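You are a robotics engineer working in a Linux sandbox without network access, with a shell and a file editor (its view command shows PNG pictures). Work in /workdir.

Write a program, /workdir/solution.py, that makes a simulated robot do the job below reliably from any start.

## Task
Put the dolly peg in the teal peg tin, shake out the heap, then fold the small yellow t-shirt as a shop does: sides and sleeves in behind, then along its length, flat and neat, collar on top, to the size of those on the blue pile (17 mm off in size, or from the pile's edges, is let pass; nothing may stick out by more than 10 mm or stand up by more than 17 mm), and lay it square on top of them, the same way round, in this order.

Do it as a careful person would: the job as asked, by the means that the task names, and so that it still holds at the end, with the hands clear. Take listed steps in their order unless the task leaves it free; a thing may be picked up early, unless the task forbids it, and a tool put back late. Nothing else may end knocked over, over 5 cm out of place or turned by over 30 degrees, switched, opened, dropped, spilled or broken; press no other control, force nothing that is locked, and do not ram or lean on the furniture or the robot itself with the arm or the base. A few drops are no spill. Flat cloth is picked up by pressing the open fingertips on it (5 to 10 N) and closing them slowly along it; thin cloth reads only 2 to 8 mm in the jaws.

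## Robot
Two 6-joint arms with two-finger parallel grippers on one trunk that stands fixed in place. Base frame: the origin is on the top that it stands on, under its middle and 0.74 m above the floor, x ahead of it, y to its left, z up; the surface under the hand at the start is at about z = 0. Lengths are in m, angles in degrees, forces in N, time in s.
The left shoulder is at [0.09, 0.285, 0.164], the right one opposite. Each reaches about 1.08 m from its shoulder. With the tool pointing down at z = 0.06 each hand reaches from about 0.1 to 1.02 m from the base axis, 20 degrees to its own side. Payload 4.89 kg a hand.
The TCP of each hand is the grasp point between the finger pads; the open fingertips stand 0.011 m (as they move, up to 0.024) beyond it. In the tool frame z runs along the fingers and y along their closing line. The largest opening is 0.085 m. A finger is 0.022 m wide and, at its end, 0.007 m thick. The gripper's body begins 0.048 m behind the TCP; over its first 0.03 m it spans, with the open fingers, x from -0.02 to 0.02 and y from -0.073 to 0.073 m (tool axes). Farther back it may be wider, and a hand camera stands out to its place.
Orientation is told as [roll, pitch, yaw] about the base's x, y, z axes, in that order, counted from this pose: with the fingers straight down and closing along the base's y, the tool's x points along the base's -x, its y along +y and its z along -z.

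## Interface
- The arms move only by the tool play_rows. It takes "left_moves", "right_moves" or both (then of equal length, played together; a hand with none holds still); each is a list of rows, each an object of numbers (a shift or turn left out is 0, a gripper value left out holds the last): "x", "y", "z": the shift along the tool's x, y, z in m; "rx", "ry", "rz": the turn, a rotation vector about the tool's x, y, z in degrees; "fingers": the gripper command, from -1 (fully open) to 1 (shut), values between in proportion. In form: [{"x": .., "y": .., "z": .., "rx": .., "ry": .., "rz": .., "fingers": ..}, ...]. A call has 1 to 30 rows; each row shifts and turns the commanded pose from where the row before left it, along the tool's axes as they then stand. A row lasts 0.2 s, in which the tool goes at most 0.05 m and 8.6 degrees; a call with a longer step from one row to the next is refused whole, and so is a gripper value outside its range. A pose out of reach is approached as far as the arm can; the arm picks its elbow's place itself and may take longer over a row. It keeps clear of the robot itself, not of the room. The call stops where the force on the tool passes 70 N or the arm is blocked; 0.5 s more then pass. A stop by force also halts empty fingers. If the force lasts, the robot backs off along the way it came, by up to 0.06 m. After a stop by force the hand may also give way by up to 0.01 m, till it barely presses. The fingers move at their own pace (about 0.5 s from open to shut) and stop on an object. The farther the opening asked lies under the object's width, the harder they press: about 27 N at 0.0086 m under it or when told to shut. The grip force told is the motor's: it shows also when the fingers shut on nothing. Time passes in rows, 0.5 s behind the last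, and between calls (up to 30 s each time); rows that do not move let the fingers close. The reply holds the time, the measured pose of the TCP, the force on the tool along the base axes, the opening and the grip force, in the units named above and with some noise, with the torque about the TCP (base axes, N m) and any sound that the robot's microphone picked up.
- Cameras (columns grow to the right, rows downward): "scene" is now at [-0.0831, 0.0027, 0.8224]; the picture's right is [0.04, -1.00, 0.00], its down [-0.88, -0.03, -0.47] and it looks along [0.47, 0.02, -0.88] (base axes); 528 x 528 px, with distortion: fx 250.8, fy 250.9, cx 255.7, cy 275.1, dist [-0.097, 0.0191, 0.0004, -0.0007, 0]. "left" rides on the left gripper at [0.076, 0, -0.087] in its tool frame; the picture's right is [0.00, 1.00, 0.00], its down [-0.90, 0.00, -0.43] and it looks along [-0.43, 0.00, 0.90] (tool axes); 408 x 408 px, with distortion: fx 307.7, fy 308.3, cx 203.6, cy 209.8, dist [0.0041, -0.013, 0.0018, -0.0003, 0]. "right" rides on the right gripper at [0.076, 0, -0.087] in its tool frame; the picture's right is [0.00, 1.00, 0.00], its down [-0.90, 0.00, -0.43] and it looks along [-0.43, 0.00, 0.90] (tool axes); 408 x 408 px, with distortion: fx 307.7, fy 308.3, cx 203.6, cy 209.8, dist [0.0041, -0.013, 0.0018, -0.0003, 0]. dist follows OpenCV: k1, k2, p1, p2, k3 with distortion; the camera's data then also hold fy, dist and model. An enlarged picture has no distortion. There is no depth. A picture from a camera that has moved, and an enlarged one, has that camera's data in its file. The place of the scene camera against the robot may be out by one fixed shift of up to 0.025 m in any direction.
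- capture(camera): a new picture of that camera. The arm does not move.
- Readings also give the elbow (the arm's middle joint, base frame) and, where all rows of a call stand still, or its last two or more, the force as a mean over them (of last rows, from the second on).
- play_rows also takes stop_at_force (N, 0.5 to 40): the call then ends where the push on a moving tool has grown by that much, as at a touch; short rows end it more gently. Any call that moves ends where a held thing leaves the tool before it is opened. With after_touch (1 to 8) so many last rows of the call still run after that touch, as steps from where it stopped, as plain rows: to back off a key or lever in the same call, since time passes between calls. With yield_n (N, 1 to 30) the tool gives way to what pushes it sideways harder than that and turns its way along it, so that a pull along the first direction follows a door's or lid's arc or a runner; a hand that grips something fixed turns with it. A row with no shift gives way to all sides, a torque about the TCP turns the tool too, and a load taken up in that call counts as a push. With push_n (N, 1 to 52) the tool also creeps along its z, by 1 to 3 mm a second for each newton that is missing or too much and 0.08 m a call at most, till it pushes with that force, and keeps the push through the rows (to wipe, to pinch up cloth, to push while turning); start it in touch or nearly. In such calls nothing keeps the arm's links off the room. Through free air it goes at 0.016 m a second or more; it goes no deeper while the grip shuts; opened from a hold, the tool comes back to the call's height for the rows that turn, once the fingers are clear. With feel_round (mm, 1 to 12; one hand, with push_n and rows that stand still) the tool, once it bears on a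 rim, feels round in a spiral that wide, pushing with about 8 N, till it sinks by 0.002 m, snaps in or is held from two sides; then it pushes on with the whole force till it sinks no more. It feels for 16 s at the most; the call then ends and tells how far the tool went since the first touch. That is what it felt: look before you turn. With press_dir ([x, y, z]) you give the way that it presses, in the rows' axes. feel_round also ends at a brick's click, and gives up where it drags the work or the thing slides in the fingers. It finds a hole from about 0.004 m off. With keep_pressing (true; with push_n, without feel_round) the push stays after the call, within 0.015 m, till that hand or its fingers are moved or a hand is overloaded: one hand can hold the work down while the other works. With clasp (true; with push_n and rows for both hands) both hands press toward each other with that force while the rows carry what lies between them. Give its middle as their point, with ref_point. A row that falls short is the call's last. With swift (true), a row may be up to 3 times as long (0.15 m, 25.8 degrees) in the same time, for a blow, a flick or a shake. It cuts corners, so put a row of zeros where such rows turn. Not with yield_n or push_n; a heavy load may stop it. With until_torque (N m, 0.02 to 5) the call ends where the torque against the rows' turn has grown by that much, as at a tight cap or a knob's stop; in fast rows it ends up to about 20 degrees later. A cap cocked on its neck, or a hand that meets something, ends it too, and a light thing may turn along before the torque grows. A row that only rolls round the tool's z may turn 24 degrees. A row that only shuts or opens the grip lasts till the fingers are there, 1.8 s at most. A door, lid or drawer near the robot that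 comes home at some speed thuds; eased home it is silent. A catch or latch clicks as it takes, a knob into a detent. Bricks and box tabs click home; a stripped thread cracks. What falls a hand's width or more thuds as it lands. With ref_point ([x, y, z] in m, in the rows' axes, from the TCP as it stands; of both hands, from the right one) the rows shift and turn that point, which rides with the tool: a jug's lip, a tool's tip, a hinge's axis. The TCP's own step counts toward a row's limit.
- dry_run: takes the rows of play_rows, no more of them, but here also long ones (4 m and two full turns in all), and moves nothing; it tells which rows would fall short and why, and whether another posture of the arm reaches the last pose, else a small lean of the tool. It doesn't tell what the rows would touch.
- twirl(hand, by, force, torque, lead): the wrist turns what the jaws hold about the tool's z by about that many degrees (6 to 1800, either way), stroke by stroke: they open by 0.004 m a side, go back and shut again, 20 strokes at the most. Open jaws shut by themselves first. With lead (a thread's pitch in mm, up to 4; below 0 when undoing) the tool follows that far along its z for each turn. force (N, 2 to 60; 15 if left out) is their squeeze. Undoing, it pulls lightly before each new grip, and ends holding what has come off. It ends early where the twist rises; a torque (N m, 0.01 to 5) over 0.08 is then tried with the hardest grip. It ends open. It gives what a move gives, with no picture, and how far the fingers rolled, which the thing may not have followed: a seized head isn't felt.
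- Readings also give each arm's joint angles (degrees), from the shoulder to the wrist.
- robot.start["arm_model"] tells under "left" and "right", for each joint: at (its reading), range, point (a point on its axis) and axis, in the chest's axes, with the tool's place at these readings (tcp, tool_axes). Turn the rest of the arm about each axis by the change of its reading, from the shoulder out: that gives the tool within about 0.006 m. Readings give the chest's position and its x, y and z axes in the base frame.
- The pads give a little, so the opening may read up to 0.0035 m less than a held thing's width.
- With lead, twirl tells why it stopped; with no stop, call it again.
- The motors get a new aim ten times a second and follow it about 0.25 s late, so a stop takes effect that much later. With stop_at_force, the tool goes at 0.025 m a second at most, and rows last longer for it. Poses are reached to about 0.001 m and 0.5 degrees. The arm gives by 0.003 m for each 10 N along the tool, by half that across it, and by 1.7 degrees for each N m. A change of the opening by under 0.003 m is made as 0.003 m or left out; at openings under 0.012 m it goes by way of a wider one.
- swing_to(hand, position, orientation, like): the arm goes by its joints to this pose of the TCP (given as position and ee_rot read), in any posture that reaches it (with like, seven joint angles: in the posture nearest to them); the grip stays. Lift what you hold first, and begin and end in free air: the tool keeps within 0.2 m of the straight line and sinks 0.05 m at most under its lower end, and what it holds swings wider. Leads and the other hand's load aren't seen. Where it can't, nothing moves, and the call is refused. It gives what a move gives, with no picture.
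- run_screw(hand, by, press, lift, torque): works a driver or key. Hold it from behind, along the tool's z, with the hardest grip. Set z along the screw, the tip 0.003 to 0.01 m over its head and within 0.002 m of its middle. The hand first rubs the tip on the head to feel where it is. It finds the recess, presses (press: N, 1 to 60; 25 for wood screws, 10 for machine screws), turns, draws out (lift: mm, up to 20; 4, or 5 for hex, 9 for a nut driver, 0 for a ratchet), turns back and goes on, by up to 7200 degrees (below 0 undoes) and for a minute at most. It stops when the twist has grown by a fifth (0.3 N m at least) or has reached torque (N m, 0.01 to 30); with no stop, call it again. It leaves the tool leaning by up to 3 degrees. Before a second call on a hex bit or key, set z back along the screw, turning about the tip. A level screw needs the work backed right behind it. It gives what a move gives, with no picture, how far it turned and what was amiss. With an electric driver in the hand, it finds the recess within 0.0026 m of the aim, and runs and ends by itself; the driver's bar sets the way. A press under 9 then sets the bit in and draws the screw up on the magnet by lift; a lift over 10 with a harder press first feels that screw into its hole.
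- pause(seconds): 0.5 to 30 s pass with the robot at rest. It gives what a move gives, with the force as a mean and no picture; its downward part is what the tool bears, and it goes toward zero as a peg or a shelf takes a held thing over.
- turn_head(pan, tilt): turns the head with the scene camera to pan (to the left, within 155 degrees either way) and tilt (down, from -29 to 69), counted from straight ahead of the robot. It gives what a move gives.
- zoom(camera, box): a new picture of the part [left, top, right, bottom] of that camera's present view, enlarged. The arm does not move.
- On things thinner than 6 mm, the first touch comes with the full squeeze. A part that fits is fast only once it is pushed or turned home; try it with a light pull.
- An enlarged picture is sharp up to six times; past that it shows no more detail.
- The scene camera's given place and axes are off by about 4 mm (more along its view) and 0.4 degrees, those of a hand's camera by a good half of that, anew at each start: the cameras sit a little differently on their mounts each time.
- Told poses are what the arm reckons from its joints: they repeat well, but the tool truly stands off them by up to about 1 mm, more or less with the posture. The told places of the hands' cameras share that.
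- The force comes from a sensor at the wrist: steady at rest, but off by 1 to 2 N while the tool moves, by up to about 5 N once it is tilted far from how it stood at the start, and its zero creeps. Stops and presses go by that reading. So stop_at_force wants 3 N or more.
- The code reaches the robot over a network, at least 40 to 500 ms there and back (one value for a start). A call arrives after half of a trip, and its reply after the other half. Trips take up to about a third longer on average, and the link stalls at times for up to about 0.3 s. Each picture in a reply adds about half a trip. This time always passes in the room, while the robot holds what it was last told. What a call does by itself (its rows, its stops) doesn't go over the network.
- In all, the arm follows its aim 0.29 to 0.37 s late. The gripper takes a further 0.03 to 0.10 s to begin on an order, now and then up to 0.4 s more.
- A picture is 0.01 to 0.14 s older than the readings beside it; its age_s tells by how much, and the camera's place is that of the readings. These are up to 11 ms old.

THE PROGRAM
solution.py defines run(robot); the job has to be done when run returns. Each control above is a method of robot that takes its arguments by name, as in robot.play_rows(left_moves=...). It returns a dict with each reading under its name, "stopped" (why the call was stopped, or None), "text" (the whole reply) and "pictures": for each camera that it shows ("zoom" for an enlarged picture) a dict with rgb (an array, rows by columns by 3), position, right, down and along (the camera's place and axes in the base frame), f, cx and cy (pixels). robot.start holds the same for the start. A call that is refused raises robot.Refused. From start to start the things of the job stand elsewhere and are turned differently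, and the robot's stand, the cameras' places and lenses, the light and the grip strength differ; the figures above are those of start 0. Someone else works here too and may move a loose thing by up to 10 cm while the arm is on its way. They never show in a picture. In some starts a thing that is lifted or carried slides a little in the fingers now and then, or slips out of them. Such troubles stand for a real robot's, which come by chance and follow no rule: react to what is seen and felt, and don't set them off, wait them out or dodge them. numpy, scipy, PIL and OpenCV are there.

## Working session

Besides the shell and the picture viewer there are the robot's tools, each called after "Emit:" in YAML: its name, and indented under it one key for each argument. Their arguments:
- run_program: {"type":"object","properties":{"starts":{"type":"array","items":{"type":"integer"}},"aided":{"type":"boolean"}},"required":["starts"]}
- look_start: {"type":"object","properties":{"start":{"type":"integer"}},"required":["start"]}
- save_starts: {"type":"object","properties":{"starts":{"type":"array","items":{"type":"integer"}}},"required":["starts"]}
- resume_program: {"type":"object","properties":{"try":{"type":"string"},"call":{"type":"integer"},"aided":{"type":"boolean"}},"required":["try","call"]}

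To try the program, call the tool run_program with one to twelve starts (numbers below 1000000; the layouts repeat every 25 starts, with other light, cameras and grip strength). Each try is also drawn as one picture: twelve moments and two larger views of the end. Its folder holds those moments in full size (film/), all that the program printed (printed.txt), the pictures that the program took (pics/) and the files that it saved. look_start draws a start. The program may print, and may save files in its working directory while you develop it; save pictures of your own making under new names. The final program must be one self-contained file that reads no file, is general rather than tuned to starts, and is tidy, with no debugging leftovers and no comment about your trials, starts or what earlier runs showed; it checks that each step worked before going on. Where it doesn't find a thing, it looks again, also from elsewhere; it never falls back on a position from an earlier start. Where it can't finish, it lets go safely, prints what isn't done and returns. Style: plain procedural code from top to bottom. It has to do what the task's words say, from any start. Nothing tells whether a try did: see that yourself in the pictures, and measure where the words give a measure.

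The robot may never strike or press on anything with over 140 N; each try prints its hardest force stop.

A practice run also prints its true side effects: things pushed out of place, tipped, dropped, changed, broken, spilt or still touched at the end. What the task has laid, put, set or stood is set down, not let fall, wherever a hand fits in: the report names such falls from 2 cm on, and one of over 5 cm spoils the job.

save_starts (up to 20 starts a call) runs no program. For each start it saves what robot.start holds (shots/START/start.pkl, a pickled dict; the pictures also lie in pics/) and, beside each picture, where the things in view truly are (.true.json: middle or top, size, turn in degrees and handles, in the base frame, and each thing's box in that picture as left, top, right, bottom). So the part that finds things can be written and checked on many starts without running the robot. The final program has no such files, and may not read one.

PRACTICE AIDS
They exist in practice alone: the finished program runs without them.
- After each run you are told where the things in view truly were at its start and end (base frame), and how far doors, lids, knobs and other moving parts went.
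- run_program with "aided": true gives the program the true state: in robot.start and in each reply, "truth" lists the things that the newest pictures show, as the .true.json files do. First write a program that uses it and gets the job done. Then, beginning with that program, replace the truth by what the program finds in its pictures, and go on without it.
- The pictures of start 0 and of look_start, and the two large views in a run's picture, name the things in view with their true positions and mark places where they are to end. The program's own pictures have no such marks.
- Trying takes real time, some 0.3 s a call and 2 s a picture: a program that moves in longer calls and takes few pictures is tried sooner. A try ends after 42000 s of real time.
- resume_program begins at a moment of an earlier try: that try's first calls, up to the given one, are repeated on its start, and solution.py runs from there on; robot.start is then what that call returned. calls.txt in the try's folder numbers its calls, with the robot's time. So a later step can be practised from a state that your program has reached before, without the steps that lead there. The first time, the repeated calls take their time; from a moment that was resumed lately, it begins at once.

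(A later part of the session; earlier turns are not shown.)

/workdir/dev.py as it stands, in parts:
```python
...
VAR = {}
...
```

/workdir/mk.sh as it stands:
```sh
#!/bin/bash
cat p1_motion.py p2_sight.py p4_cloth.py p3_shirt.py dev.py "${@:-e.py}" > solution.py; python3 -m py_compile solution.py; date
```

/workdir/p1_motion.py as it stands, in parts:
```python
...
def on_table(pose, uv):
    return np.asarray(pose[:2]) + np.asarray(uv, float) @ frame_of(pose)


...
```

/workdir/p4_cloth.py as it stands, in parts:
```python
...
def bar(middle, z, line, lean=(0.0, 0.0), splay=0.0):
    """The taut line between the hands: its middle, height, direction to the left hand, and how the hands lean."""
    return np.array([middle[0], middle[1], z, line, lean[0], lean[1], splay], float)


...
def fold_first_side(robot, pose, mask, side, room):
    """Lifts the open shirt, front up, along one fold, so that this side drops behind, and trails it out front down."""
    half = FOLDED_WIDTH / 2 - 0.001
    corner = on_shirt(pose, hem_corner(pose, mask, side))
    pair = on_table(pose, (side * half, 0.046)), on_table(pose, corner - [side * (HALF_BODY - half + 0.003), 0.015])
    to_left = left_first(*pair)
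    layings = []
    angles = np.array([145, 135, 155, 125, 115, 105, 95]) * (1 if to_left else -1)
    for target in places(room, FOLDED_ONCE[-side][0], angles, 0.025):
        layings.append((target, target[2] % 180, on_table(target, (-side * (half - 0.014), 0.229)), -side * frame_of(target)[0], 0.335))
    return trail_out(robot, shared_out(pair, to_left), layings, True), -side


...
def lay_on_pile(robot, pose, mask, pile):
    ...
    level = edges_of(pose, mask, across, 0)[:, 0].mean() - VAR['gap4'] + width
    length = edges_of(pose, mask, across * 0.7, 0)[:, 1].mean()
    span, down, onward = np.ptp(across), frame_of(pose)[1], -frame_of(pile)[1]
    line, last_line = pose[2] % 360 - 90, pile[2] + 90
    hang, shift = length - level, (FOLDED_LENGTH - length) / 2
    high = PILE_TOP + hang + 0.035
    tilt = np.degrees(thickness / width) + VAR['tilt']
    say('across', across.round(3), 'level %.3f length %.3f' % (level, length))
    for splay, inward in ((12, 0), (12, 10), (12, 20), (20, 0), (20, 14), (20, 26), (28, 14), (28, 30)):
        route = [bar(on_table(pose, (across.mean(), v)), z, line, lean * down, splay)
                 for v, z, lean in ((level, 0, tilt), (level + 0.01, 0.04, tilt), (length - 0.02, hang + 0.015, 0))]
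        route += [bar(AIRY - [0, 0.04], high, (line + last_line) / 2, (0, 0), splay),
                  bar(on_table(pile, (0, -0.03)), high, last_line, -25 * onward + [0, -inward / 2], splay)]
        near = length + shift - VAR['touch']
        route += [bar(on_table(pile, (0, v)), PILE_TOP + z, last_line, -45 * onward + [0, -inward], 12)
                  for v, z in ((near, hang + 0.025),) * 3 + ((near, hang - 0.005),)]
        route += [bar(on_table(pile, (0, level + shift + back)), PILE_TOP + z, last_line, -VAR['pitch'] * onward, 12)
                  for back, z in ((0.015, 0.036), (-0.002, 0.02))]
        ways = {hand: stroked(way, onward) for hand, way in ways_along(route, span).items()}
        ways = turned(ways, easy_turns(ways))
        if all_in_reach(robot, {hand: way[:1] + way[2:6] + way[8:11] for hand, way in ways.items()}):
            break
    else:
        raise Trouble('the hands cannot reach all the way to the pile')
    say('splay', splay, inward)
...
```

```bash
cd /workdir && for d in runs/019_*; do echo == $d; grep RES $d/log.txt | grep -v "look\|upside\|places\|pile" | cut -c1-110; done | awk '{$1="";print}' | grep -v "^ open" | head -120
```

```text
 runs/019_start0
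 first [ 0.46 0.23 100. ] -1 ok after 1 [[0.4, 0.27, 0.01, 325.0], [0.7, 0.06, 0.01, 145.0]]
 second [ 0.29 0.2 145. ] ok after 1 [[0.43, 0.19, 0.06, 325.0], [0.63, -0.04, 0.06, 145.0]]
 hem ok after 1 [[0.35, 0.25, 0.07, 235.0], [0.27, 0.13, 0.07, 55.0]]
 second [ 0.33 0.2 135. ] ok after 1 [[0.47, 0.17, 0.06, 315.0], [0.62, -0.09, 0.06, 135.0]]
 hem ok after 1 [[0.39, 0.24, 0.07, 225.0], [0.29, 0.13, 0.07, 45.0]]
 second [ 0.43 0.21 105. ] ok after 1 [[0.54, 0.11, 0.06, 285.0], [0.54, -0.19, 0.06, 105.0]]
 hem ok after 1 [[0.51, 0.21, 0.07, 375.0], [0.37, 0.17, 0.07, 15.0]]
 first [ 0.4 0.25 110. ] 1 ok after 1 [[0.24, 0.0, 0.01, 325.0], [0.54, -0.21, 0.01, 145.0]]
 second [2.60e-01 1.20e-01 1.45e+02] ok after 1 [[0.32, -0.01, 0.06, -35.0], [0.6, -0.11, 0.06, -215.0]]
 hem ok after 1 [[0.32, 0.17, 0.07, 235.0], [0.24, 0.05, 0.07, 55.0]]
 second [ 0.3 0.15 135. ] ok after 1 [[0.33, 0.01, 0.06, -45.0], [0.59, -0.14, 0.06, -225.0]]
 hem ok after 1 [[0.36, 0.19, 0.07, 225.0], [0.26, 0.08, 0.07, 45.0]]
 second [ 0.41 0.21 105. ] ok after 1 [[0.38, 0.07, 0.06, -75.0], [0.52, -0.19, 0.06, -255.0]]
 hem ok after 1 [[0.49, 0.21, 0.07, 375.0], [0.35, 0.17, 0.07, 15.0]]
 first [ 0.52 -0.18 -70. ] -1 ok after 1 [[0.54, 0.31, 0.01, 215.0], [0.24, 0.1, 0.01, 35.0]]
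 second [ 2.60e-01 -2.00e-02 -1.45e+02] ok after 1 [[0.6, 0.21, 0.06, 215.0], [0.32, 0.1, 0.06, 35.0]]
 hem ok after 1 [[0.24, 0.05, 0.07, -55.0], [0.32, -0.07, 0.07, -235.0]]
 second [ 3.10e-01 -8.00e-02 -1.35e+02] ok after 1 [[0.6, 0.2, 0.06, 225.0], [0.34, 0.05, 0.06, 45.0]]
 hem ok after 1 [[0.27, -0.01, 0.07, -45.0], [0.37, -0.12, 0.07, -225.0]]
 second [ 0.43 -0.21 -105. ] ok after 1 [[0.54, 0.19, 0.06, 255.0], [0.4, -0.07, 0.06, 75.0]]
 hem ok after 1 [[0.37, -0.17, 0.07, -15.0], [0.51, -0.21, 0.07, -15.0]]
 first [ 0.52 -0.15 -90. ] 1 ok after 1 [[0.72, 0.08, 0.01, 215.0], [0.42, -0.13, 0.01, 35.0]]
 second [ 3.10e-01 -6.00e-02 -1.45e+02] FAIL 4 the hands cannot reach all the way through the fold
 hem ok after 1 [[0.29, 0.01, 0.07, -55.0], [0.37, -0.11, 0.07, -235.0]]
 second [ 2.80e-01 -1.00e-02 -1.55e+02] FAIL 4 the hands cannot reach all the way through the fold
 hem ok after 1 [[0.26, 0.06, 0.07, -65.0], [0.33, -0.07, 0.07, -245.0]]
 second [ 0.46 -0.18 -105. ] ok after 1 [[0.57, 0.22, 0.06, 255.0], [0.56, -0.08, 0.06, 75.0]]
 hem FAIL 4 the hands cannot reach all the way through the fold
 runs/019_start1
 first [ 0.46 0.23 100. ] -1 ok after 1 [[0.4, 0.24, 0.01, 325.0], [0.7, 0.03, 0.01, 145.0]]
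 second [ 0.29 0.17 145. ] ok after 1 [[0.43, 0.16, 0.06, 325.0], [0.63, -0.07, 0.06, 145.0]]
 hem ok after 1 [[0.35, 0.22, 0.07, 235.0], [0.27, 0.1, 0.07, 55.0]]
 second [ 0.36 0.18 125. ] ok after 1 [[0.48, 0.12, 0.06, 305.0], [0.59, -0.17, 0.06, 125.0]]
 hem ok after 1 [[0.43, 0.2, 0.07, 215.0], [0.31, 0.12, 0.07, 35.0]]
 second [ 0.4 0.19 115. ] ok after 1 [[0.51, 0.12, 0.06, 295.0], [0.57, -0.18, 0.06, 115.0]]
 hem ok after 1 [[0.47, 0.21, 0.07, 205.0], [0.34, 0.14, 0.07, 25.0]]
 first [ 0.4 0.23 110. ] 1 ok after 1 [[0.24, 0.0, 0.01, 325.0], [0.54, -0.21, 0.01, 145.0]]
 second [2.60e-01 1.20e-01 1.45e+02] ok after 1 [[0.32, -0.01, 0.06, -35.0], [0.6, -0.11, 0.06, -215.0]]
 hem ok after 1 [[0.32, 0.17, 0.07, 235.0], [0.24, 0.05, 0.07, 55.0]]
 second [2.60e-01 9.00e-02 1.55e+02] ok after 1 [[0.33, -0.03, 0.06, -25.0], [0.63, -0.08, 0.06, -205.0]]
 hem ok after 1 [[0.3, 0.15, 0.07, 245.0], [0.24, 0.01, 0.07, 65.0]]
 second [ 0.38 0.19 115. ] ok after 1 [[0.37, 0.05, 0.06, -65.0], [0.56, -0.18, 0.06, -245.0]]
 hem ok after 1 [[0.45, 0.21, 0.07, 205.0], [0.32, 0.14, 0.07, 25.0]]
 first [ 0.43 -0.16 -100. ] -1 ok after 1 [[0.58, 0.26, 0.01, 205.0], [0.25, 0.1, 0.01, 25.0]]
 second [ 2.60e-01 -2.00e-02 -1.55e+02] ok after 1 [[0.63, 0.15, 0.06, 205.0], [0.33, 0.09, 0.06, 25.0]]
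 hem ok after 1 [[0.24, 0.05, 0.07, -65.0], [0.31, -0.08, 0.07, -245.0]]
 second [ 0.43 -0.19 -105. ] ok after 1 [[0.54, 0.21, 0.06, 255.0], [0.39, -0.05, 0.06, 75.0]]
 hem ok after 1 [[0.37, -0.15, 0.07, -15.0], [0.51, -0.19, 0.07, -15.0]]
 second [ 0.39 -0.15 -115. ] ok after 1 [[0.57, 0.22, 0.06, 245.0], [0.37, -0.01, 0.06, 65.0]]
 hem ok after 1 [[0.33, -0.1, 0.07, -25.0], [0.46, -0.17, 0.07, -205.0]]
 first [ 0.52 -0.18 -90. ] 1 ok after 1 [[0.7, 0.14, 0.01, 245.0], [0.54, -0.19, 0.01, 65.0]]
 second [ 0.42 -0.18 -115. ] ok after 1 [[0.59, 0.19, 0.06, 245.0], [0.54, -0.11, 0.06, 65.0]]
 hem ok after 1 [[0.36, -0.13, 0.07, -25.0], [0.49, -0.2, 0.07, -205.0]]
 second [ 0.44 -0.18 -105. ] ok after 1 [[0.55, 0.22, 0.06, 255.0], [0.54, -0.08, 0.06, 75.0]]
 hem ok after 1 [[0.38, -0.14, 0.07, -15.0], [0.52, -0.18, 0.07, -15.0]]
 second [ 0.42 -0.18 -115. ] ok after 1 [[0.59, 0.19, 0.06, 245.0], [0.54, -0.11, 0.06, 65.0]]
 hem ok after 1 [[0.36, -0.13, 0.07, -25.0], [0.49, -0.2, 0.07, -205.0]]
 runs/019_start2
 first [ 0.46 0.22 100. ] -1 ok after 1 [[0.4, 0.26, 0.01, 325.0], [0.7, 0.05, 0.01, 145.0]]
 second [ 0.29 0.19 145. ] ok after 1 [[0.44, 0.18, 0.06, 325.0], [0.63, -0.05, 0.06, 145.0]]
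 hem ok after 1 [[0.35, 0.24, 0.07, 235.0], [0.27, 0.12, 0.07, 55.0]]
 second [ 0.34 0.18 135. ] ok after 1 [[0.47, 0.15, 0.06, 315.0], [0.63, -0.11, 0.06, 135.0]]
 hem ok after 1 [[0.4, 0.22, 0.07, 225.0], [0.3, 0.11, 0.07, 45.0]]
 second [ 0.48 0.21 95. ] ok after 1 [[0.56, 0.1, 0.06, 275.0], [0.51, -0.2, 0.06, 95.0]]
 hem ok after 1 [[0.56, 0.2, 0.07, 365.0], [0.41, 0.19, 0.07, 5.0]]
 first [ 0.41 0.2 110. ] 1 ok after 1 [[0.24, -0.01, 0.01, 325.0], [0.54, -0.22, 0.01, 145.0]]
 second [2.60e-01 1.10e-01 1.45e+02] ok after 1 [[0.32, -0.02, 0.06, -35.0], [0.6, -0.12, 0.06, -215.0]]
 hem ok after 1 [[0.32, 0.16, 0.07, 235.0], [0.24, 0.04, 0.07, 55.0]]
 second [ 0.29 0.15 135. ] ok after 1 [[0.32, 0.01, 0.06, -45.0], [0.58, -0.14, 0.06, -225.0]]
 hem ok after 1 [[0.35, 0.19, 0.07, 225.0], [0.25, 0.08, 0.07, 45.0]]
 second [ 0.45 0.21 95. ] ok after 1 [[0.39, 0.09, 0.06, -85.0], [0.49, -0.2, 0.06, -265.0]]
 hem ok after 1 [[0.53, 0.2, 0.07, 365.0], [0.38, 0.19, 0.07, 5.0]]
 first [ 0.52 -0.21 -70. ] -1 ok after 1 [[0.58, 0.27, 0.01, 385.0], [0.25, 0.11, 0.01, 25.0]]
 second [ 2.60e-01 -1.00e-02 -1.55e+02] ok after 1 [[0.63, 0.16, 0.06, 205.0], [0.33, 0.11, 0.06, 25.0]]
 hem ok after 1 [[0.24, 0.07, 0.07, -65.0], [0.31, -0.07, 0.07, -245.0]]
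 second [ 0.43 -0.24 -105. ] ok after 1 [[0.54, 0.16, 0.06, 255.0], [0.4, -0.1, 0.06, 75.0]]
 hem ok after 1 [[0.37, -0.2, 0.07, -15.0], [0.51, -0.24, 0.07, -15.0]]
 second [ 0.45 -0.21 -95. ] ok after 1 [[0.49, 0.2, 0.06, 265.0], [0.39, -0.09, 0.06, 85.0]]
 hem ok after 1 [[0.38, -0.19, 0.07, -5.0], [0.53, -0.2, 0.07, -5.0]]
 first [ 0.53 -0.18 -90. ] 1 ok after 1 [[0.68, 0.18, 0.01, 255.0], [0.59, -0.17, 0.01, 75.0]]
 second [ 0.46 -0.19 -105. ] ok after 1 [[0.57, 0.21, 0.06, 255.0], [0.57, -0.09, 0.06, 75.0]]
 hem FAIL 4 the hands cannot reach all the way through the fold
 second [ 0.44 -0.2 -115. ] ok after 1 [[0.61, 0.17, 0.06, 245.0], [0.56, -0.13, 0.06, 65.0]]
 hem ok after 1 [[0.38, -0.15, 0.07, -25.0], [0.52, -0.22, 0.07, -205.0]]
 second [ 0.52 -0.19 -95. ] ok after 1 [[0.55, 0.22, 0.06, 265.0], [0.6, -0.08, 0.06, 85.0]]
 hem FAIL 4 the hands cannot reach all the way through the fold
```

```bash
cd /workdir && python3 - <<'E'
import re
s=open('p4_cloth.py').read()
s=s.replace("angles = np.array([145, 135, 155, 125, 115, 105, 95]) * (1 if to_left else -1)","angles = (135, 145, 125, 115, 105) if to_left else (-125, -135, -115)")
s=s.replace("for splay, inward in ((12, 0), (12, 10), (12, 20), (20, 0), (20, 14), (20, 26), (28, 14), (28, 30)):","for splay, inward in [(splay, inward) for splay in (10, 18, 28) for inward in (0, 12, 22, 32)]:")
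s=s.replace("bar(on_table(pile, (0, -0.03)), high, last_line, -25 * onward + [0, -inward / 2], splay)]","bar(on_table(pile, (0, -0.03)), high, last_line, -15 * onward + [0, -inward / 2], 10)]")
s=s.replace("last_line, -45 * onward + [0, -inward], 12)","last_line, -20 * onward + [0, -inward], 6)")
s=s.replace("last_line, -VAR['pitch'] * onward, 12)","last_line, -VAR['pitch'] * onward, 6)")
open('p4_cloth.py','w').write(s)
E
./mk.sh && python3 tmp/t.py 0 5 2>&1 | grep -v ARMS | tail -20; tail -5 tmp/log.txt 2>/dev/null | cut -c1-200; tail -8 log.txt | cut -c1-200
```

```text
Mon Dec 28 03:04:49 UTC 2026
!! 124.8 REACH right [0.693 0.151 0.068] (np.float64(0.8136677389385137), np.float64(32.48194002975558))
0 171.59999999999994 1
5 162.79999999999993 0
  t=154.4 l [0.1244, -0.1552, 0.2163] [-20, -6, -87] w=0.0030 F=[0, 0, 0] r [0.1299, -0.3097, 0.2167] [20, -6, 91] w=0.0030 F=[0, 0, 0]  
  t=156.6 l [0.277, -0.1499, 0.0839] [-25, -6, -87] w=0.0030 F=[0, 0, 0] r [0.2821, -0.3043, 0.0836] [25, -6, 91] w=0.0030 F=[0, 0, 0]  
  t=159.2 l [0.3032, -0.1488, 0.137] [0, -6, -88] w=0.0300 F=[0, 0, 0] r [0.3087, -0.3035, 0.137] [0, -6, 92] w=0.0300 F=[0, 0, 0]  
  t=162.8 l [0.2754, -0.229, 0.3363] [0, 15, 0] w=0.0850 F=[0, 0, 0] r [0.4203, -0.48, 0.2728] [0, 0, 0] w=0.0850 F=[0, 0, 0]  
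   TRUTH {'centre': [0.165, 0.209, 0.033], 'corners': [[0.072, 0.27, 0.01], [0.149, 0.099, 0.008], [0.251, 0.136, 0.028], [0.184, 0.298, 0.007]], 'top_z': 0.111, 'own_corners': [[0.097, 0.209, 0.001],
KEEP 68 end
PROFILE end [0.339, -0.225, 2.0] lo [nan nan nan nan nan nan nan nan nan nan] hi [nan nan nan nan nan nan nan nan nan nan] v -70.0 -17.0
1798427093.5942402
```

Emit:
run_program:
  starts: [0,1,2,3,4,5,6,7,8,9,10,11]
  aided: true

```text
start 0: the program ran to its end; ended at 199 s after 87 calls; force stops 0; side effects: none; picture: runs/021_start0/film.png
truly, at the start (base frame, m): dolly peg middle [0.024, -0.074, 0.008], turned 3.0 degrees; tin top [0.031, -0.22, 0.004], turned -91.0 degrees; small yellow t-shirt middle [0.165, 0.209, 0.033], its own corners (two of the hem, then the upper outer ends) [[0.097, 0.209, 0.001], [0.156, 0.211, 0.001], [0.199, 0.11, 0.001], [0.11, 0.287, 0.001]], the middle of its top edge [0.254, 0.203, 0.008], 19% lying open; ironing basket middle [0.435, 0.408, 0.023], turned -1.0 degrees; folded blue t-shirt middle [0.211, -0.188, 0.031], turned -87.0 degrees; folded blue t-shirt middle [0.222, -0.183, 0.01], turned -90.0 degrees
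truly, at the end (base frame, m): dolly peg middle [0.024, -0.074, 0.008], turned 3.0 degrees; tin top [0.031, -0.22, 0.004], turned -91.0 degrees; small yellow t-shirt middle [0.198, -0.189, 0.057], its own corners (two of the hem, then the upper outer ends) [[0.285, -0.117, 0.05], [0.288, -0.216, 0.053], [0.217, -0.135, 0.054], [0.207, -0.206, 0.046]], the middle of its top edge [0.299, -0.191, 0.045], 27% lying open; folded blue t-shirt middle [0.209, -0.19, 0.031], turned -87.0 degrees; folded blue t-shirt middle [0.22, -0.184, 0.01], turned -90.0 degrees; teal peg tin middle [0.031, -0.22, 0.02], turned -91.0 degrees

start 1: the program ran to its end; ended at 242 s after 97 calls; force stops 1, the hardest at 70 N; side effects: none; picture: runs/021_start1/film.png
truly, at the start (base frame, m): dolly peg middle [0.028, -0.093, 0.008], turned 12.0 degrees; tin top [0.023, -0.232, 0.004], turned -80.0 degrees; small yellow t-shirt middle [0.165, 0.209, 0.033], its own corners (two of the hem, then the upper outer ends) [[0.097, 0.209, 0.001], [0.156, 0.211, 0.001], [0.199, 0.11, 0.001], [0.11, 0.287, 0.001]], the middle of its top edge [0.254, 0.203, 0.008], 19% lying open; ironing basket middle [0.509, 0.389, 0.023], turned -11.0 degrees
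truly, at the end (base frame, m): dolly peg middle [0.028, -0.093, 0.008], turned 12.0 degrees; tin top [0.023, -0.232, 0.004], turned -80.0 degrees; small yellow t-shirt middle [0.234, -0.233, 0.05], its own corners (two of the hem, then the upper outer ends) [[0.289, -0.194, 0.051], [0.331, -0.307, 0.051], [0.286, -0.236, 0.046], [0.182, -0.182, 0.061]], the middle of its top edge [0.345, -0.21, 0.022], 33% lying open; folded blue t-shirt middle [0.221, -0.227, 0.031], turned -83.0 degrees; teal peg tin middle [0.023, -0.232, 0.02], turned -80.0 degrees

start 2: the program ran to its end; ended at 356 s after 138 calls; force stops 0; side effects: ws tee is still touched; picture: runs/021_start2/film.png
truly, at the start (base frame, m): dolly peg middle [0.031, -0.093, 0.008], turned -26.0 degrees; tin top [0.007, -0.216, 0.004], turned -88.0 degrees; small yellow t-shirt middle [0.155, 0.191, 0.033], its own corners (two of the hem, then the upper outer ends) [[0.223, 0.191, 0.001], [0.164, 0.189, 0.001], [0.121, 0.29, 0.001], [0.21, 0.113, 0.001]], the middle of its top edge [0.066, 0.197, 0.008], 19% lying open; ironing basket middle [0.484, 0.385, 0.023], turned -13.0 degrees; folded blue t-shirt middle [0.216, -0.197, 0.031], turned -93.0 degrees; folded blue t-shirt middle [0.226, -0.196, 0.01], turned -95.0 degrees
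truly, at the end (base frame, m): dolly peg middle [0.031, -0.093, 0.008], turned -26.0 degrees; tin top [0.007, -0.216, 0.004], turned -88.0 degrees; small yellow t-shirt middle [0.184, -0.205, 0.063], its own corners (two of the hem, then the upper outer ends) [[0.181, -0.231, 0.055], [0.267, -0.255, 0.044], [0.17, -0.251, 0.068], [0.213, -0.136, 0.048]], the middle of its top edge [0.301, -0.208, 0.047], 26% lying open; folded blue t-shirt middle [0.209, -0.195, 0.031], turned -95.0 degrees; folded blue t-shirt middle [0.224, -0.197, 0.01], turned -96.0 degrees; teal peg tin middle [0.007, -0.216, 0.02], turned -88.0 degrees

start 3: the program ran to its end; ended at 206 s after 60 calls; force stops 0; side effects: none; picture: runs/021_start3/film.png
truly, at the start (base frame, m): dolly peg middle [0.027, -0.102, 0.008], turned 1.0 degrees; tin top [0.022, -0.228, 0.004], turned -83.0 degrees; small yellow t-shirt middle [0.155, 0.191, 0.033], its own corners (two of the hem, then the upper outer ends) [[0.223, 0.191, 0.001], [0.164, 0.189, 0.001], [0.121, 0.29, 0.001], [0.21, 0.113, 0.001]], the middle of its top edge [0.066, 0.197, 0.008], 19% lying open; ironing basket middle [0.466, 0.421, 0.023], turned 1.0 degrees
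truly, at the end (base frame, m): dolly peg middle [0.027, -0.102, 0.008], turned 1.0 degrees; tin top [0.022, -0.228, 0.004], turned -83.0 degrees; small yellow t-shirt middle [0.497, -0.071, 0.008], its own corners (two of the hem, then the upper outer ends) [[0.586, -0.201, 0.002], [0.674, 0.08, 0.005], [0.397, 0.166, 0.001], [0.399, -0.298, 0.003]], the middle of its top edge [0.464, -0.065, 0.002], 64% lying open; folded blue t-shirt middle [0.222, -0.214, 0.031], turned -92.0 degrees; folded blue t-shirt middle [0.232, -0.212, 0.01], turned -94.0 degrees
FAILED

start 4: the program ran to its end; ended at 237 s after 110 calls; force stops 0; side effects: none; picture: runs/021_start4/film.png
truly, at the start (base frame, m): dolly peg middle [0.031, -0.103, 0.008], turned -40.0 degrees; tin top [0.012, -0.235, 0.004], turned -90.0 degrees; small yellow t-shirt middle [0.165, 0.209, 0.033], its own corners (two of the hem, then the upper outer ends) [[0.097, 0.209, 0.001], [0.156, 0.211, 0.001], [0.199, 0.11, 0.001], [0.11, 0.287, 0.001]], the middle of its top edge [0.254, 0.203, 0.008], 19% lying open; ironing basket middle [0.464, 0.404, 0.023], turned 2.0 degrees
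truly, at the end (base frame, m): dolly peg middle [0.031, -0.103, 0.008], turned -40.0 degrees; tin top [0.012, -0.235, 0.004], turned -90.0 degrees; small yellow t-shirt middle [0.393, 0.073, 0.013], its own corners (two of the hem, then the upper outer ends) [[0.393, 0.182, 0.029], [0.312, 0.119, 0.011], [0.393, 0.14, 0.007], [0.342, 0.069, 0.01]], the middle of its top edge [0.307, 0.156, 0.002], 30% lying open; folded blue t-shirt middle [0.219, -0.237, 0.031], turned -95.0 degrees; folded blue t-shirt middle [0.229, -0.239, 0.01], turned -97.0 degrees
FAILED the hands cannot reach all the way to the pile

start 5: the program ran to its end; ended at 368 s after 153 calls; force stops 0; side effects: none; picture: runs/021_start5/film.png
truly, at the start (base frame, m): dolly peg middle [0.01, -0.095, 0.008], turned -20.0 degrees; tin top [0.003, -0.218, 0.004], turned -98.0 degrees; small yellow t-shirt middle [0.165, 0.209, 0.033], its own corners (two of the hem, then the upper outer ends) [[0.097, 0.209, 0.001], [0.156, 0.211, 0.001], [0.199, 0.11, 0.001], [0.11, 0.287, 0.001]], the middle of its top edge [0.254, 0.203, 0.008], 19% lying open; ironing basket middle [0.537, 0.415, 0.023], turned 10.0 degrees; folded blue t-shirt middle [0.225, -0.229, 0.031], turned -88.0 degrees; folded blue t-shirt middle [0.235, -0.225, 0.01], turned -91.0 degrees
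truly, at the end (base frame, m): dolly peg middle [0.01, -0.095, 0.008], turned -20.0 degrees; tin top [0.003, -0.218, 0.004], turned -98.0 degrees; small yellow t-shirt middle [0.211, -0.233, 0.055], its own corners (two of the hem, then the upper outer ends) [[0.299, -0.215, 0.057], [0.314, -0.287, 0.057], [0.213, -0.216, 0.054], [0.269, -0.267, 0.059]], the middle of its top edge [0.311, -0.228, 0.058], 27% lying open; folded blue t-shirt middle [0.225, -0.229, 0.031], turned -88.0 degrees; folded blue t-shirt middle [0.235, -0.225, 0.01], turned -91.0 degrees; teal peg tin middle [0.003, -0.218, 0.02], turned -98.0 degrees

start 6: the program ran to its end; ended at 184 s after 59 calls; force stops 0; side effects: none; picture: runs/021_start6/film.png
truly, at the start (base frame, m): dolly peg middle [0.034, -0.078, 0.008], turned -6.0 degrees; tin top [0.005, -0.207, 0.004], turned -97.0 degrees; small yellow t-shirt middle [0.155, 0.191, 0.033], its own corners (two of the hem, then the upper outer ends) [[0.223, 0.191, 0.001], [0.164, 0.189, 0.001], [0.121, 0.29, 0.001], [0.21, 0.113, 0.001]], the middle of its top edge [0.066, 0.197, 0.008], 19% lying open; ironing basket middle [0.491, 0.396, 0.023], turned -5.0 degrees; folded blue t-shirt middle [0.221, -0.206, 0.031], turned -89.0 degrees
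truly, at the end (base frame, m): dolly peg middle [0.034, -0.078, 0.008], turned -6.0 degrees; tin top [0.005, -0.207, 0.004], turned -97.0 degrees; small yellow t-shirt middle [0.452, -0.038, 0.01], its own corners (two of the hem, then the upper outer ends) [[0.578, -0.081, 0.002], [0.406, -0.302, 0.019], [0.495, -0.04, 0.001], [0.403, 0.196, 0.005]], the middle of its top edge [0.502, 0.097, 0.011], 41% lying open; folded blue t-shirt middle [0.221, -0.206, 0.031], turned -89.0 degrees; folded blue t-shirt middle [0.231, -0.202, 0.01], turned -91.0 degrees
FAILED

start 7: the program ran to its end; ended at 197 s after 57 calls; force stops 0; side effects: none; picture: runs/021_start7/film.png
truly, at the start (base frame, m): dolly peg middle [0.014, -0.091, 0.008], turned -9.0 degrees; tin top [0.021, -0.218, 0.004], turned -89.0 degrees; small yellow t-shirt middle [0.155, 0.191, 0.033], its own corners (two of the hem, then the upper outer ends) [[0.223, 0.191, 0.001], [0.164, 0.189, 0.001], [0.121, 0.29, 0.001], [0.21, 0.113, 0.001]], the middle of its top edge [0.066, 0.197, 0.008], 19% lying open; ironing basket middle [0.51, 0.43, 0.023], turned -4.0 degrees; folded blue t-shirt middle [0.222, -0.212, 0.031], turned -86.0 degrees; folded blue t-shirt middle [0.234, -0.205, 0.01], turned -88.0 degrees
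truly, at the end (base frame, m): dolly peg middle [0.014, -0.091, 0.008], turned -9.0 degrees; tin top [0.021, -0.218, 0.004], turned -89.0 degrees; small yellow t-shirt middle [0.521, -0.463, 0.024], its own corners (two of the hem, then the upper outer ends) [[0.447, -0.411, 0.002], [0.458, -0.443, 0.009], [0.507, -0.419, 0.001], [0.492, -0.493, 0.02]], the middle of its top edge [0.547, -0.353, 0.024], 22% lying open; folded blue t-shirt middle [0.222, -0.212, 0.031], turned -86.0 degrees; folded blue t-shirt middle [0.234, -0.205, 0.01], turned -88.0 degrees
FAILED

start 8: the program ran to its end; ended at 262 s after 100 calls; force stops 0; side effects: ws tee is still touched; picture: runs/021_start8/film.png
truly, at the start (base frame, m): dolly peg middle [0.016, -0.097, 0.008], turned -32.0 degrees; tin top [0.015, -0.228, 0.004], turned -108.0 degrees; small yellow t-shirt middle [0.155, 0.191, 0.033], its own corners (two of the hem, then the upper outer ends) [[0.223, 0.191, 0.001], [0.164, 0.189, 0.001], [0.121, 0.29, 0.001], [0.21, 0.113, 0.001]], the middle of its top edge [0.066, 0.197, 0.008], 19% lying open; ironing basket middle [0.474, 0.381, 0.023], turned -13.0 degrees; folded blue t-shirt middle [0.221, -0.219, 0.031], turned -92.0 degrees; folded blue t-shirt middle [0.232, -0.218, 0.01], turned -94.0 degrees
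truly, at the end (base frame, m): dolly peg middle [0.016, -0.097, 0.008], turned -32.0 degrees; tin top [0.015, -0.228, 0.004], turned -108.0 degrees; small yellow t-shirt middle [0.464, -0.001, 0.007], its own corners (two of the hem, then the upper outer ends) [[0.639, -0.127, 0.006], [0.57, -0.187, 0.002], [0.26, -0.066, 0.0], [0.365, 0.052, 0.014]], the middle of its top edge [0.347, 0.15, 0.002], 68% lying open; folded blue t-shirt middle [0.232, -0.218, 0.01], turned -94.0 degrees; folded blue t-shirt middle [0.221, -0.219, 0.031], turned -92.0 degrees; teal peg tin middle [0.015, -0.228, 0.02], turned -108.0 degrees
FAILED the cloth is not in the fingers

start 9: the program ran to its end; ended at 193 s after 75 calls; force stops 0; side effects: none; picture: runs/021_start9/film.png
truly, at the start (base frame, m): dolly peg middle [0.018, -0.101, 0.008], turned -33.0 degrees; tin top [0.006, -0.23, 0.004], turned -81.0 degrees; small yellow t-shirt middle [0.165, 0.209, 0.033], its own corners (two of the hem, then the upper outer ends) [[0.097, 0.209, 0.001], [0.156, 0.211, 0.001], [0.199, 0.11, 0.001], [0.11, 0.287, 0.001]], the middle of its top edge [0.254, 0.203, 0.008], 19% lying open; ironing basket middle [0.475, 0.408, 0.023], turned -9.0 degrees; folded blue t-shirt middle [0.222, -0.18, 0.031], turned -86.0 degrees; folded blue t-shirt middle [0.234, -0.174, 0.01], turned -89.0 degrees
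truly, at the end (base frame, m): dolly peg middle [0.018, -0.101, 0.008], turned -33.0 degrees; tin top [0.006, -0.23, 0.004], turned -81.0 degrees; small yellow t-shirt middle [0.489, 0.041, 0.008], its own corners (two of the hem, then the upper outer ends) [[0.552, 0.257, 0.005], [0.638, 0.218, 0.012], [0.419, -0.031, 0.015], [0.482, -0.095, 0.008]], the middle of its top edge [0.393, -0.125, 0.002], 54% lying open; folded blue t-shirt middle [0.218, -0.179, 0.031], turned -87.0 degrees; folded blue t-shirt middle [0.234, -0.174, 0.01], turned -89.0 degrees
FAILED the hands cannot reach all the way through the fold

start 10: the program ran to its end; ended at 235 s after 71 calls; force stops 0; side effects: none; picture: runs/021_start10/film.png
truly, at the start (base frame, m): dolly peg middle [0.035, -0.089, 0.008], turned -26.0 degrees; tin top [0.027, -0.243, 0.004], turned -89.0 degrees; small yellow t-shirt middle [0.155, 0.191, 0.033], its own corners (two of the hem, then the upper outer ends) [[0.223, 0.191, 0.001], [0.164, 0.189, 0.001], [0.121, 0.29, 0.001], [0.21, 0.113, 0.001]], the middle of its top edge [0.066, 0.197, 0.008], 19% lying open; ironing basket middle [0.488, 0.42, 0.023], turned 2.0 degrees; folded blue t-shirt middle [0.219, -0.235, 0.031], turned -88.0 degrees; folded blue t-shirt middle [0.229, -0.231, 0.01], turned -91.0 degrees
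truly, at the end (base frame, m): dolly peg middle [0.035, -0.089, 0.008], turned -26.0 degrees; tin top [0.027, -0.243, 0.004], turned -89.0 degrees; small yellow t-shirt middle [0.491, 0.011, 0.004], its own corners (two of the hem, then the upper outer ends) [[0.396, -0.224, 0.007], [0.676, -0.155, 0.022], [0.592, 0.106, 0.001], [0.237, 0.082, 0.012]], the middle of its top edge [0.469, 0.199, 0.003], 86% lying open; folded blue t-shirt middle [0.219, -0.235, 0.031], turned -88.0 degrees; folded blue t-shirt middle [0.229, -0.231, 0.01], turned -91.0 degrees
FAILED

start 11: the program ran to its end; ended at 150 s after 63 calls; force stops 0; side effects: none; picture: runs/021_start11/film.png
truly, at the start (base frame, m): dolly peg middle [0.028, -0.091, 0.008], turned -29.0 degrees; tin top [0.032, -0.237, 0.004], turned -86.0 degrees; small yellow t-shirt middle [0.155, 0.191, 0.033], its own corners (two of the hem, then the upper outer ends) [[0.223, 0.191, 0.001], [0.164, 0.189, 0.001], [0.121, 0.29, 0.001], [0.21, 0.113, 0.001]], the middle of its top edge [0.066, 0.197, 0.008], 19% lying open; ironing basket middle [0.522, 0.419, 0.023], turned -8.0 degrees; folded blue t-shirt middle [0.223, -0.207, 0.031], turned -80.0 degrees; folded blue t-shirt middle [0.234, -0.195, 0.01], turned -83.0 degrees
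truly, at the end (base frame, m): dolly peg middle [0.028, -0.091, 0.008], turned -29.0 degrees; tin top [0.032, -0.237, 0.004], turned -86.0 degrees; small yellow t-shirt middle [0.454, 0.067, 0.008], its own corners (two of the hem, then the upper outer ends) [[0.541, 0.276, 0.007], [0.616, 0.214, 0.016], [0.381, 0.009, 0.017], [0.425, -0.06, 0.009]], the middle of its top edge [0.339, -0.092, 0.002], 53% lying open; ironing basket middle [0.52, 0.424, 0.023], turned -10.0 degrees
FAILED a pose was out of reach
```

```bash
cd /workdir && for k in 0 1 2 3 4 5 6 7 8 9 10 11; do echo "#### $k"; grep -E "^(==|FIT|TROUBLE|FAILED|SEEN|SEAM|MOUNT|splay)" runs/021_start$k/log.txt | cut -c1-170; done; python3 vm.py 021 'z.*(open|once|strip|packet|end)' 0.95 0 1 2 4 5 8 9 11
```

```text
#### 0
MOUNT [ 0.     -0.0011]
FIT [0.579, -0.292, 329.138] score 0.28 area 0.0434 0 {'neck': 0.48, 'hem': 0.0, 'shoulder': 0.0, 'sleeve': 0.0, 'flank': 0.0}
== spread [ 0.60750002 -0.039     ]
FIT [0.603, -0.205, 318.563] score 0.53 area 0.0919 -1 {'neck': 0.85, 'hem': 0.12, 'shoulder': 0.83, 'sleeve': 0.7, 'flank': 0.91}
SEAM 3.35
== open -1
FIT [0.531, -0.173, 274.36] score 0.68 area 0.1312 1 {'neck': 0.78, 'hem': 0.84, 'shoulder': 0.95, 'sleeve': 0.74, 'flank': 0.92}
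SEAM 3.68
SEEN open score 0.68 off [-0. -0.] 0.0
== first 1
SEEN once score 0.83 off [0.005 0.007] -0.0
== second
SEEN strip score 0.88 off [-0.013  0.   ] 2.5
== hem
SEEN packet score 0.82 off [ 0.    -0.003] -1.3
== pile [ 0.32534308 -0.18200753  3.        ]
splay 10 12
#### 1
MOUNT [ 0.0003 -0.0017]
FIT [0.416, -0.199, 202.15] score 0.26 area 0.0387 0 {'neck': 0.78, 'hem': 0.0, 'shoulder': 0.66, 'sleeve': 0.0, 'flank': 0.0}
== spread [ 0.58050001 -0.0345    ]
FIT [0.6, -0.208, 315.406] score 0.47 area 0.0849 -1 {'neck': 0.85, 'hem': 0.05, 'shoulder': 0.9, 'sleeve': 0.66, 'flank': 0.81}
SEAM 3.49
== open -1
FIT [0.478, -0.203, 261.308] score 0.70 area 0.1277 1 {'neck': 0.89, 'hem': 0.75, 'shoulder': 0.99, 'sleeve': 0.86, 'flank': 0.54}
SEAM 3.82
== open 1
TROUBLE a pose was out of reach
FIT [0.453, -0.168, 259.032] score 0.73 area 0.1310 -1 {'neck': 0.94, 'hem': 0.88, 'shoulder': 0.98, 'sleeve': 0.96, 'flank': 0.94}
SEAM 4.45
SEEN open score 0.73 off [-0.001  0.   ] 0.1
== first -1
SEEN once score 0.82 off [-0.001 -0.009] -1.2
== second
SEEN strip score 0.86 off [0.005 0.005] -0.3
== hem
SEEN packet score 0.83 off [ 0.005 -0.002] -1.6
== pile [ 0.33764653 -0.20904596  7.        ]
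splay 10 0
#### 2
MOUNT [0.0026 0.0019]
FIT [0.562, -0.332, 238.516] score 0.24 area 0.0319 0 {'neck': 0.12, 'hem': 0.0, 'shoulder': 0.89, 'sleeve': 0.89, 'flank': 0.0}
== spread [ 0.61949998 -0.0795    ]
FIT [0.269, -0.068, 176.379] score 0.33 area 0.0992 0 {'neck': 0.0, 'hem': 0.89, 'shoulder': 0.0, 'sleeve': 0.47, 'flank': 0.91}
== spread [0.699 0.054]
FIT [0.617, 0.057, 36.588] score 0.56 area 0.0811 0 {'neck': 0.95, 'hem': 0.0, 'shoulder': 0.9, 'sleeve': 0.58, 'flank': 0.46}
== spread [ 0.65549999 -0.0375    ]
FIT [0.479, -0.259, 284.305] score 0.34 area 0.0620 0 {'neck': 0.46, 'hem': 0.0, 'shoulder': 0.0, 'sleeve': 0.0, 'flank': 0.0}
== spread [ 0.67799997 -0.075     ]
FIT [0.634, -0.191, 321.482] score 0.63 area 0.0962 -1 {'neck': 0.94, 'hem': 0.02, 'shoulder': 0.93, 'sleeve': 0.58, 'flank': 0.54}
SEAM 0.69
== open -1
FIT [0.522, -0.208, 288.723] score 0.69 area 0.1305 -1 {'neck': 0.91, 'hem': 0.84, 'shoulder': 0.97, 'sleeve': 0.65, 'flank': 0.91}
SEAM 3.27
== open -1
FIT [0.538, -0.184, 272.021] score 0.75 area 0.1329 1 {'neck': 0.96, 'hem': 0.94, 'shoulder': 0.96, 'sleeve': 0.96, 'flank': 0.94}
SEAM 3.61
SEEN open score 0.75 off [ 0. -0.] 0.0
== first 1
SEEN once score 0.82 off [ 0.003 -0.005] 1.8
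== second
SEEN strip score 0.91 off [-0.006  0.002] 1.0
== hem
SEEN packet score 0.69 off [-0.007 -0.007] 3.9
== pile [ 0.32306429 -0.20497933 -5.        ]
splay 10 32
#### 3
MOUNT [ 0.006  -0.0037]
FIT [0.614, -0.175, 342.665] score 0.29 area 0.0308 0 {'neck': 0.82, 'hem': 0.0, 'shoulder': 0.72, 'sleeve': 0.0, 'flank': 0.0}
== spread [ 0.60299999 -0.045     ]
FIT [0.399, -0.053, 173.503] score 0.34 area 0.0947 0 {'neck': 0.96, 'hem': 0.0, 'shoulder': 0.06, 'sleeve': 0.0, 'flank': 0.28}
== spread [ 0.69450003 -0.024     ]
FIT [0.64, 0.045, 44.851] score 0.48 area 0.0911 0 {'neck': 0.91, 'hem': 0.0, 'shoulder': 0.18, 'sleeve': 0.06, 'flank': 0.24}
== spread [ 0.6735 -0.0555]
FIT [0.635, -0.114, 337.526] score 0.35 area 0.0668 0 {'neck': 0.7, 'hem': 0.0, 'shoulder': 0.96, 'sleeve': 0.46, 'flank': 0.0}
== spread [ 0.65249997 -0.0555    ]
FIT [0.646, -0.18, 327.152] score 0.35 area 0.0963 0 {'neck': 0.3, 'hem': 0.0, 'shoulder': 0.12, 'sleeve': 0.2, 'flank': 0.01}
FAILED 
#### 4
MOUNT [0.0021 0.0024]
FIT [0.567, -0.31, 327.721] score 0.26 area 0.0404 0 {'neck': 0.4, 'hem': 0.0, 'shoulder': 0.0, 'sleeve': 0.0, 'flank': 0.0}
== spread [ 0.5205 -0.0435]
FIT [0.383, -0.01, 158.751] score 0.30 area 0.0742 0 {'neck': 0.65, 'hem': 0.0, 'shoulder': 0.0, 'sleeve': 0.0, 'flank': 0.0}
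== spread [0.62400001 0.024     ]
FIT [0.641, 0.085, 33.713] score 0.55 area 0.0961 1 {'neck': 0.58, 'hem': 0.02, 'shoulder': 0.95, 'sleeve': 0.78, 'flank': 0.89}
SEAM 3.91
== open 1
FIT [0.459, 0.241, 100.616] score 0.65 area 0.1297 -1 {'neck': 0.62, 'hem': 0.9, 'shoulder': 0.96, 'sleeve': 0.77, 'flank': 0.92}
SEAM 3.06
== open -1
FIT [0.386, 0.224, 111.805] score 0.69 area 0.1305 1 {'neck': 0.9, 'hem': 0.79, 'shoulder': 0.84, 'sleeve': 0.9, 'flank': 0.71}
SEAM 3.61
SEEN open score 0.69 off [ 0. -0.] -0.1
== first 1
SEEN once score 0.82 off [0.009 0.005] -1.6
== second
SEEN strip score 0.87 off [-0.003  0.003] 0.1
== hem
SEEN packet score 0.90 off [-0.003 -0.014] 3.6
== pile [ 0.33306429 -0.24697933 -5.        ]
FAILED the hands cannot reach all the way to the pile
#### 5
MOUNT [0.0043 0.0021]
FIT [0.519, -0.32, 241.271] score 0.25 area 0.0407 0 {'neck': 0.33, 'hem': 0.0, 'shoulder': 0.96, 'sleeve': 0.55, 'flank': 0.14}
== spread [ 0.51450002 -0.0375    ]
FIT [0.534, -0.288, 269.645] score 0.27 area 0.0802 0 {'neck': 0.53, 'hem': 0.11, 'shoulder': 0.81, 'sleeve': 0.03, 'flank': 0.96}
== spread [0.65249997 0.009     ]
FIT [0.616, 0.095, 38.611] score 0.49 area 0.0875 1 {'neck': 0.79, 'hem': 0.0, 'shoulder': 0.93, 'sleeve': 0.8, 'flank': 0.63}
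SEAM 3.39
== open 1
FIT [0.463, 0.257, 100.651] score 0.61 area 0.1270 0 {'neck': 0.47, 'hem': 0.81, 'shoulder': 0.97, 'sleeve': 0.0, 'flank': 0.84}
== spread [0.2385 0.0945]
FIT [0.618, -0.138, 325.756] score 0.54 area 0.0868 0 {'neck': 0.85, 'hem': 0.0, 'shoulder': 0.76, 'sleeve': 0.14, 'flank': 0.0}
== spread [0.65700001 0.0045    ]
FIT [0.542, -0.241, 308.49] score 0.52 area 0.0765 -1 {'neck': 0.91, 'hem': 0.0, 'shoulder': 0.94, 'sleeve': 0.95, 'flank': 0.3}
SEAM 2.61
== open -1
FIT [0.508, -0.181, 271.204] score 0.61 area 0.1266 1 {'neck': 0.67, 'hem': 0.61, 'shoulder': 0.93, 'sleeve': 0.84, 'flank': 0.23}
SEAM 2.85
== open 1
FIT [0.421, -0.171, 251.661] score 0.65 area 0.1294 -1 {'neck': 0.9, 'hem': 0.68, 'shoulder': 0.95, 'sleeve': 0.94, 'flank': 0.59}
SEAM 3.45
SEEN open score 0.65 off [-0.001  0.   ] 0.1
== first -1
SEEN once score 0.70 off [-0.002  0.005] 0.7
== second
SEEN strip score 0.88 off [0.008 0.001] -2.2
== hem
SEEN packet score 0.91 off [ 0.007 -0.018] -2.6
== pile [ 0.33943025 -0.22500401  2.        ]
splay 10 32
#### 6
MOUNT [ 0.0014 -0.0026]
FIT [0.626, -0.054, 7.677] score 0.25 area 0.0322 0 {'neck': 0.38, 'hem': 0.0, 'shoulder': 0.73, 'sleeve': 0.64, 'flank': 0.0}
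== spread [ 0.60000002 -0.066     ]
FIT [0.378, -0.041, 162.984] score 0.38 area 0.0956 0 {'neck': 0.82, 'hem': 0.0, 'shoulder': 0.07, 'sleeve': 0.0, 'flank': 0.02}
== spread [ 0.67500001 -0.048     ]
FIT [0.643, 0.054, 47.295] score 0.38 area 0.0883 0 {'neck': 0.88, 'hem': 0.0, 'shoulder': 0.05, 'sleeve': 0.06, 'flank': 0.28}
== spread [ 0.67500001 -0.0075    ]
FIT [0.617, -0.096, 339.982] score 0.27 area 0.0709 0 {'neck': 0.69, 'hem': 0.0, 'shoulder': 0.37, 'sleeve': 0.32, 'flank': 0.0}
== spread [0.65100002 0.012     ]
FIT [0.388, -0.09, 186.795] score 0.28 area 0.0568 0 {'neck': 0.65, 'hem': 0.0, 'shoulder': 0.6, 'sleeve': 0.51, 'flank': 0.0}
FAILED 
#### 7
MOUNT [0.0003 0.002 ]
FIT [0.52, -0.314, 292.121] score 0.24 area 0.0358 0 {'neck': 0.45, 'hem': 0.0, 'shoulder': 0.0, 'sleeve': 0.0, 'flank': 0.0}
== spread [ 0.64200002 -0.0615    ]
FIT [0.666, -0.184, 327.807] score 0.39 area 0.1025 0 {'neck': 0.28, 'hem': 0.0, 'shoulder': 0.11, 'sleeve': 0.52, 'flank': 0.01}
== spread [ 0.70050001 -0.0195    ]
FIT [0.638, 0.051, 45.968] score 0.55 area 0.0922 0 {'neck': 0.94, 'hem': 0.0, 'shoulder': 0.43, 'sleeve': 0.24, 'flank': 0.39}
== spread [ 0.67949998 -0.036     ]
FIT [0.535, 0.048, 11.98] score 0.33 area 0.0386 0 {'neck': 0.72, 'hem': 0.0, 'shoulder': 0.94, 'sleeve': 0.48, 'flank': 0.0}
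== spread [ 0.53250003 -0.0435    ]
TROUBLE a pose was out of reach
FIT [0.553, -0.346, 129.103] score 0.18 area 0.0133 0 {'neck': 0.71, 'hem': 0.0, 'shoulder': 0.0, 'sleeve': 0.0, 'flank': 0.0}
FAILED 
#### 8
MOUNT [0.0039 0.0014]
FIT [0.584, -0.255, 327.599] score 0.27 area 0.0323 0 {'neck': 0.8, 'hem': 0.0, 'shoulder': 0.21, 'sleeve': 0.0, 'flank': 0.0}
== spread [ 0.61500001 -0.0675    ]
FIT [0.403, -0.045, 162.649] score 0.29 area 0.0500 0 {'neck': 0.78, 'hem': 0.0, 'shoulder': 0.0, 'sleeve': 0.01, 'flank': 0.0}
== spread [ 0.58200002 -0.0315    ]
FIT [0.636, 0.066, 38.611] score 0.65 area 0.0986 1 {'neck': 0.85, 'hem': 0.02, 'shoulder': 0.89, 'sleeve': 0.9, 'flank': 0.72}
SEAM 0.55
== open 1
FIT [0.401, 0.203, 110.442] score 0.59 area 0.1203 1 {'neck': 0.88, 'hem': 0.5, 'shoulder': 0.87, 'sleeve': 0.77, 'flank': 0.12}
SEAM 3.51
== open 1
FIT [0.477, 0.207, 102.826] score 0.60 area 0.1266 -1 {'neck': 0.82, 'hem': 0.62, 'shoulder': 0.98, 'sleeve': 0.98, 'flank': 0.49}
SEAM 3.81
== open -1
FIT [0.397, 0.213, 111.589] score 0.53 area 0.1243 1 {'neck': 0.59, 'hem': 0.47, 'shoulder': 0.97, 'sleeve': 0.85, 'flank': 0.04}
SEAM 3.60
== open 1
FIT [0.476, 0.206, 105.306] score 0.52 area 0.1233 -1 {'neck': 0.62, 'hem': 0.55, 'shoulder': 0.91, 'sleeve': 0.95, 'flank': 0.57}
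SEAM 3.89
SEEN open score 0.50 off [-0.002 -0.002] 0.8
== first -1
SEEN once score 0.80 off [0.006 0.024] -0.8
== second
FAILED the cloth is not in the fingers
#### 9
MOUNT [ 0.0019 -0.0028]
FIT [0.512, -0.299, 239.916] score 0.26 area 0.0377 0 {'neck': 0.44, 'hem': 0.0, 'shoulder': 0.78, 'sleeve': 0.46, 'flank': 0.14}
== spread [ 0.50099999 -0.021     ]
FIT [0.577, -0.069, 353.095] score 0.28 area 0.0557 0 {'neck': 0.27, 'hem': 0.0, 'shoulder': 0.7, 'sleeve': 0.59, 'flank': 0.0}
== spread [ 0.56849998 -0.111     ]
FIT [0.631, -0.207, 319.719] score 0.62 area 0.0959 -1 {'neck': 0.97, 'hem': 0.18, 'shoulder': 0.91, 'sleeve': 0.77, 'flank': 0.94}
SEAM 0.44
== open -1
FIT [0.515, -0.206, 285.933] score 0.63 area 0.1267 -1 {'neck': 0.8, 'hem': 0.91, 'shoulder': 0.98, 'sleeve': 0.76, 'flank': 0.85}
SEAM 3.54
SEEN open score 0.64 off [-0.001  0.001] 0.2
== first -1
SEEN once score 0.82 off [ 0.006 -0.001] -1.6
== second
SEEN strip score 0.87 off [0.004 0.002] -1.2
== hem
FAILED the hands cannot reach all the way through the fold
#### 10
MOUNT [0.0033 0.0022]
FIT [0.604, -0.234, 332.298] score 0.25 area 0.0307 0 {'neck': 0.75, 'hem': 0.0, 'shoulder': 0.33, 'sleeve': 0.0, 'flank': 0.0}
== spread [ 0.62099999 -0.06      ]
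FIT [0.349, -0.055, 175.228] score 0.47 area 0.1083 0 {'neck': 0.87, 'hem': 0.0, 'shoulder': 0.92, 'sleeve': 0.0, 'flank': 0.59}
== spread [ 0.69450003 -0.036     ]
FIT [0.621, 0.055, 49.877] score 0.54 area 0.0936 0 {'neck': 0.93, 'hem': 0.0, 'shoulder': 0.56, 'sleeve': 0.14, 'flank': 0.47}
== spread [ 0.6735 -0.0405]
FIT [0.498, -0.229, 300.625] score 0.25 area 0.0679 0 {'neck': 0.22, 'hem': 0.0, 'shoulder': 0.29, 'sleeve': 0.0, 'flank': 0.0}
== spread [ 0.64950001 -0.0195    ]
FIT [0.633, 0.053, 35.326] score 0.65 area 0.0981 1 {'neck': 0.72, 'hem': 0.02, 'shoulder': 0.87, 'sleeve': 0.96, 'flank': 0.92}
SEAM 3.22
== open 1
FIT [0.461, 0.218, 98.881] score 0.56 area 0.1277 0 {'neck': 0.48, 'hem': 0.89, 'shoulder': 0.74, 'sleeve': 0.0, 'flank': 0.85}
FAILED 
#### 11
MOUNT [-0.0029  0.0042]
FIT [0.597, -0.254, 327.295] score 0.24 area 0.0318 0 {'neck': 0.82, 'hem': 0.0, 'shoulder': 0.22, 'sleeve': 0.0, 'flank': 0.0}
== spread [ 0.597  -0.0615]
FIT [0.623, -0.213, 319.32] score 0.57 area 0.0892 -1 {'neck': 0.95, 'hem': 0.13, 'shoulder': 0.95, 'sleeve': 0.52, 'flank': 0.96}
SEAM 0.69
== open -1
FIT [0.397, -0.16, 248.758] score 0.73 area 0.1283 -1 {'neck': 0.91, 'hem': 0.87, 'shoulder': 0.99, 'sleeve': 0.92, 'flank': 0.9}
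SEAM 3.48
SEEN open score 0.73 off [-0.  0.] 0.1
== first -1
SEEN once score 0.84 off [0.003 0.   ] 0.6
== second
SEEN strip score 0.89 off [0.001 0.001] -1.0
== hem
FAILED a pose was out of reach
(2660, 1900, 3)
```

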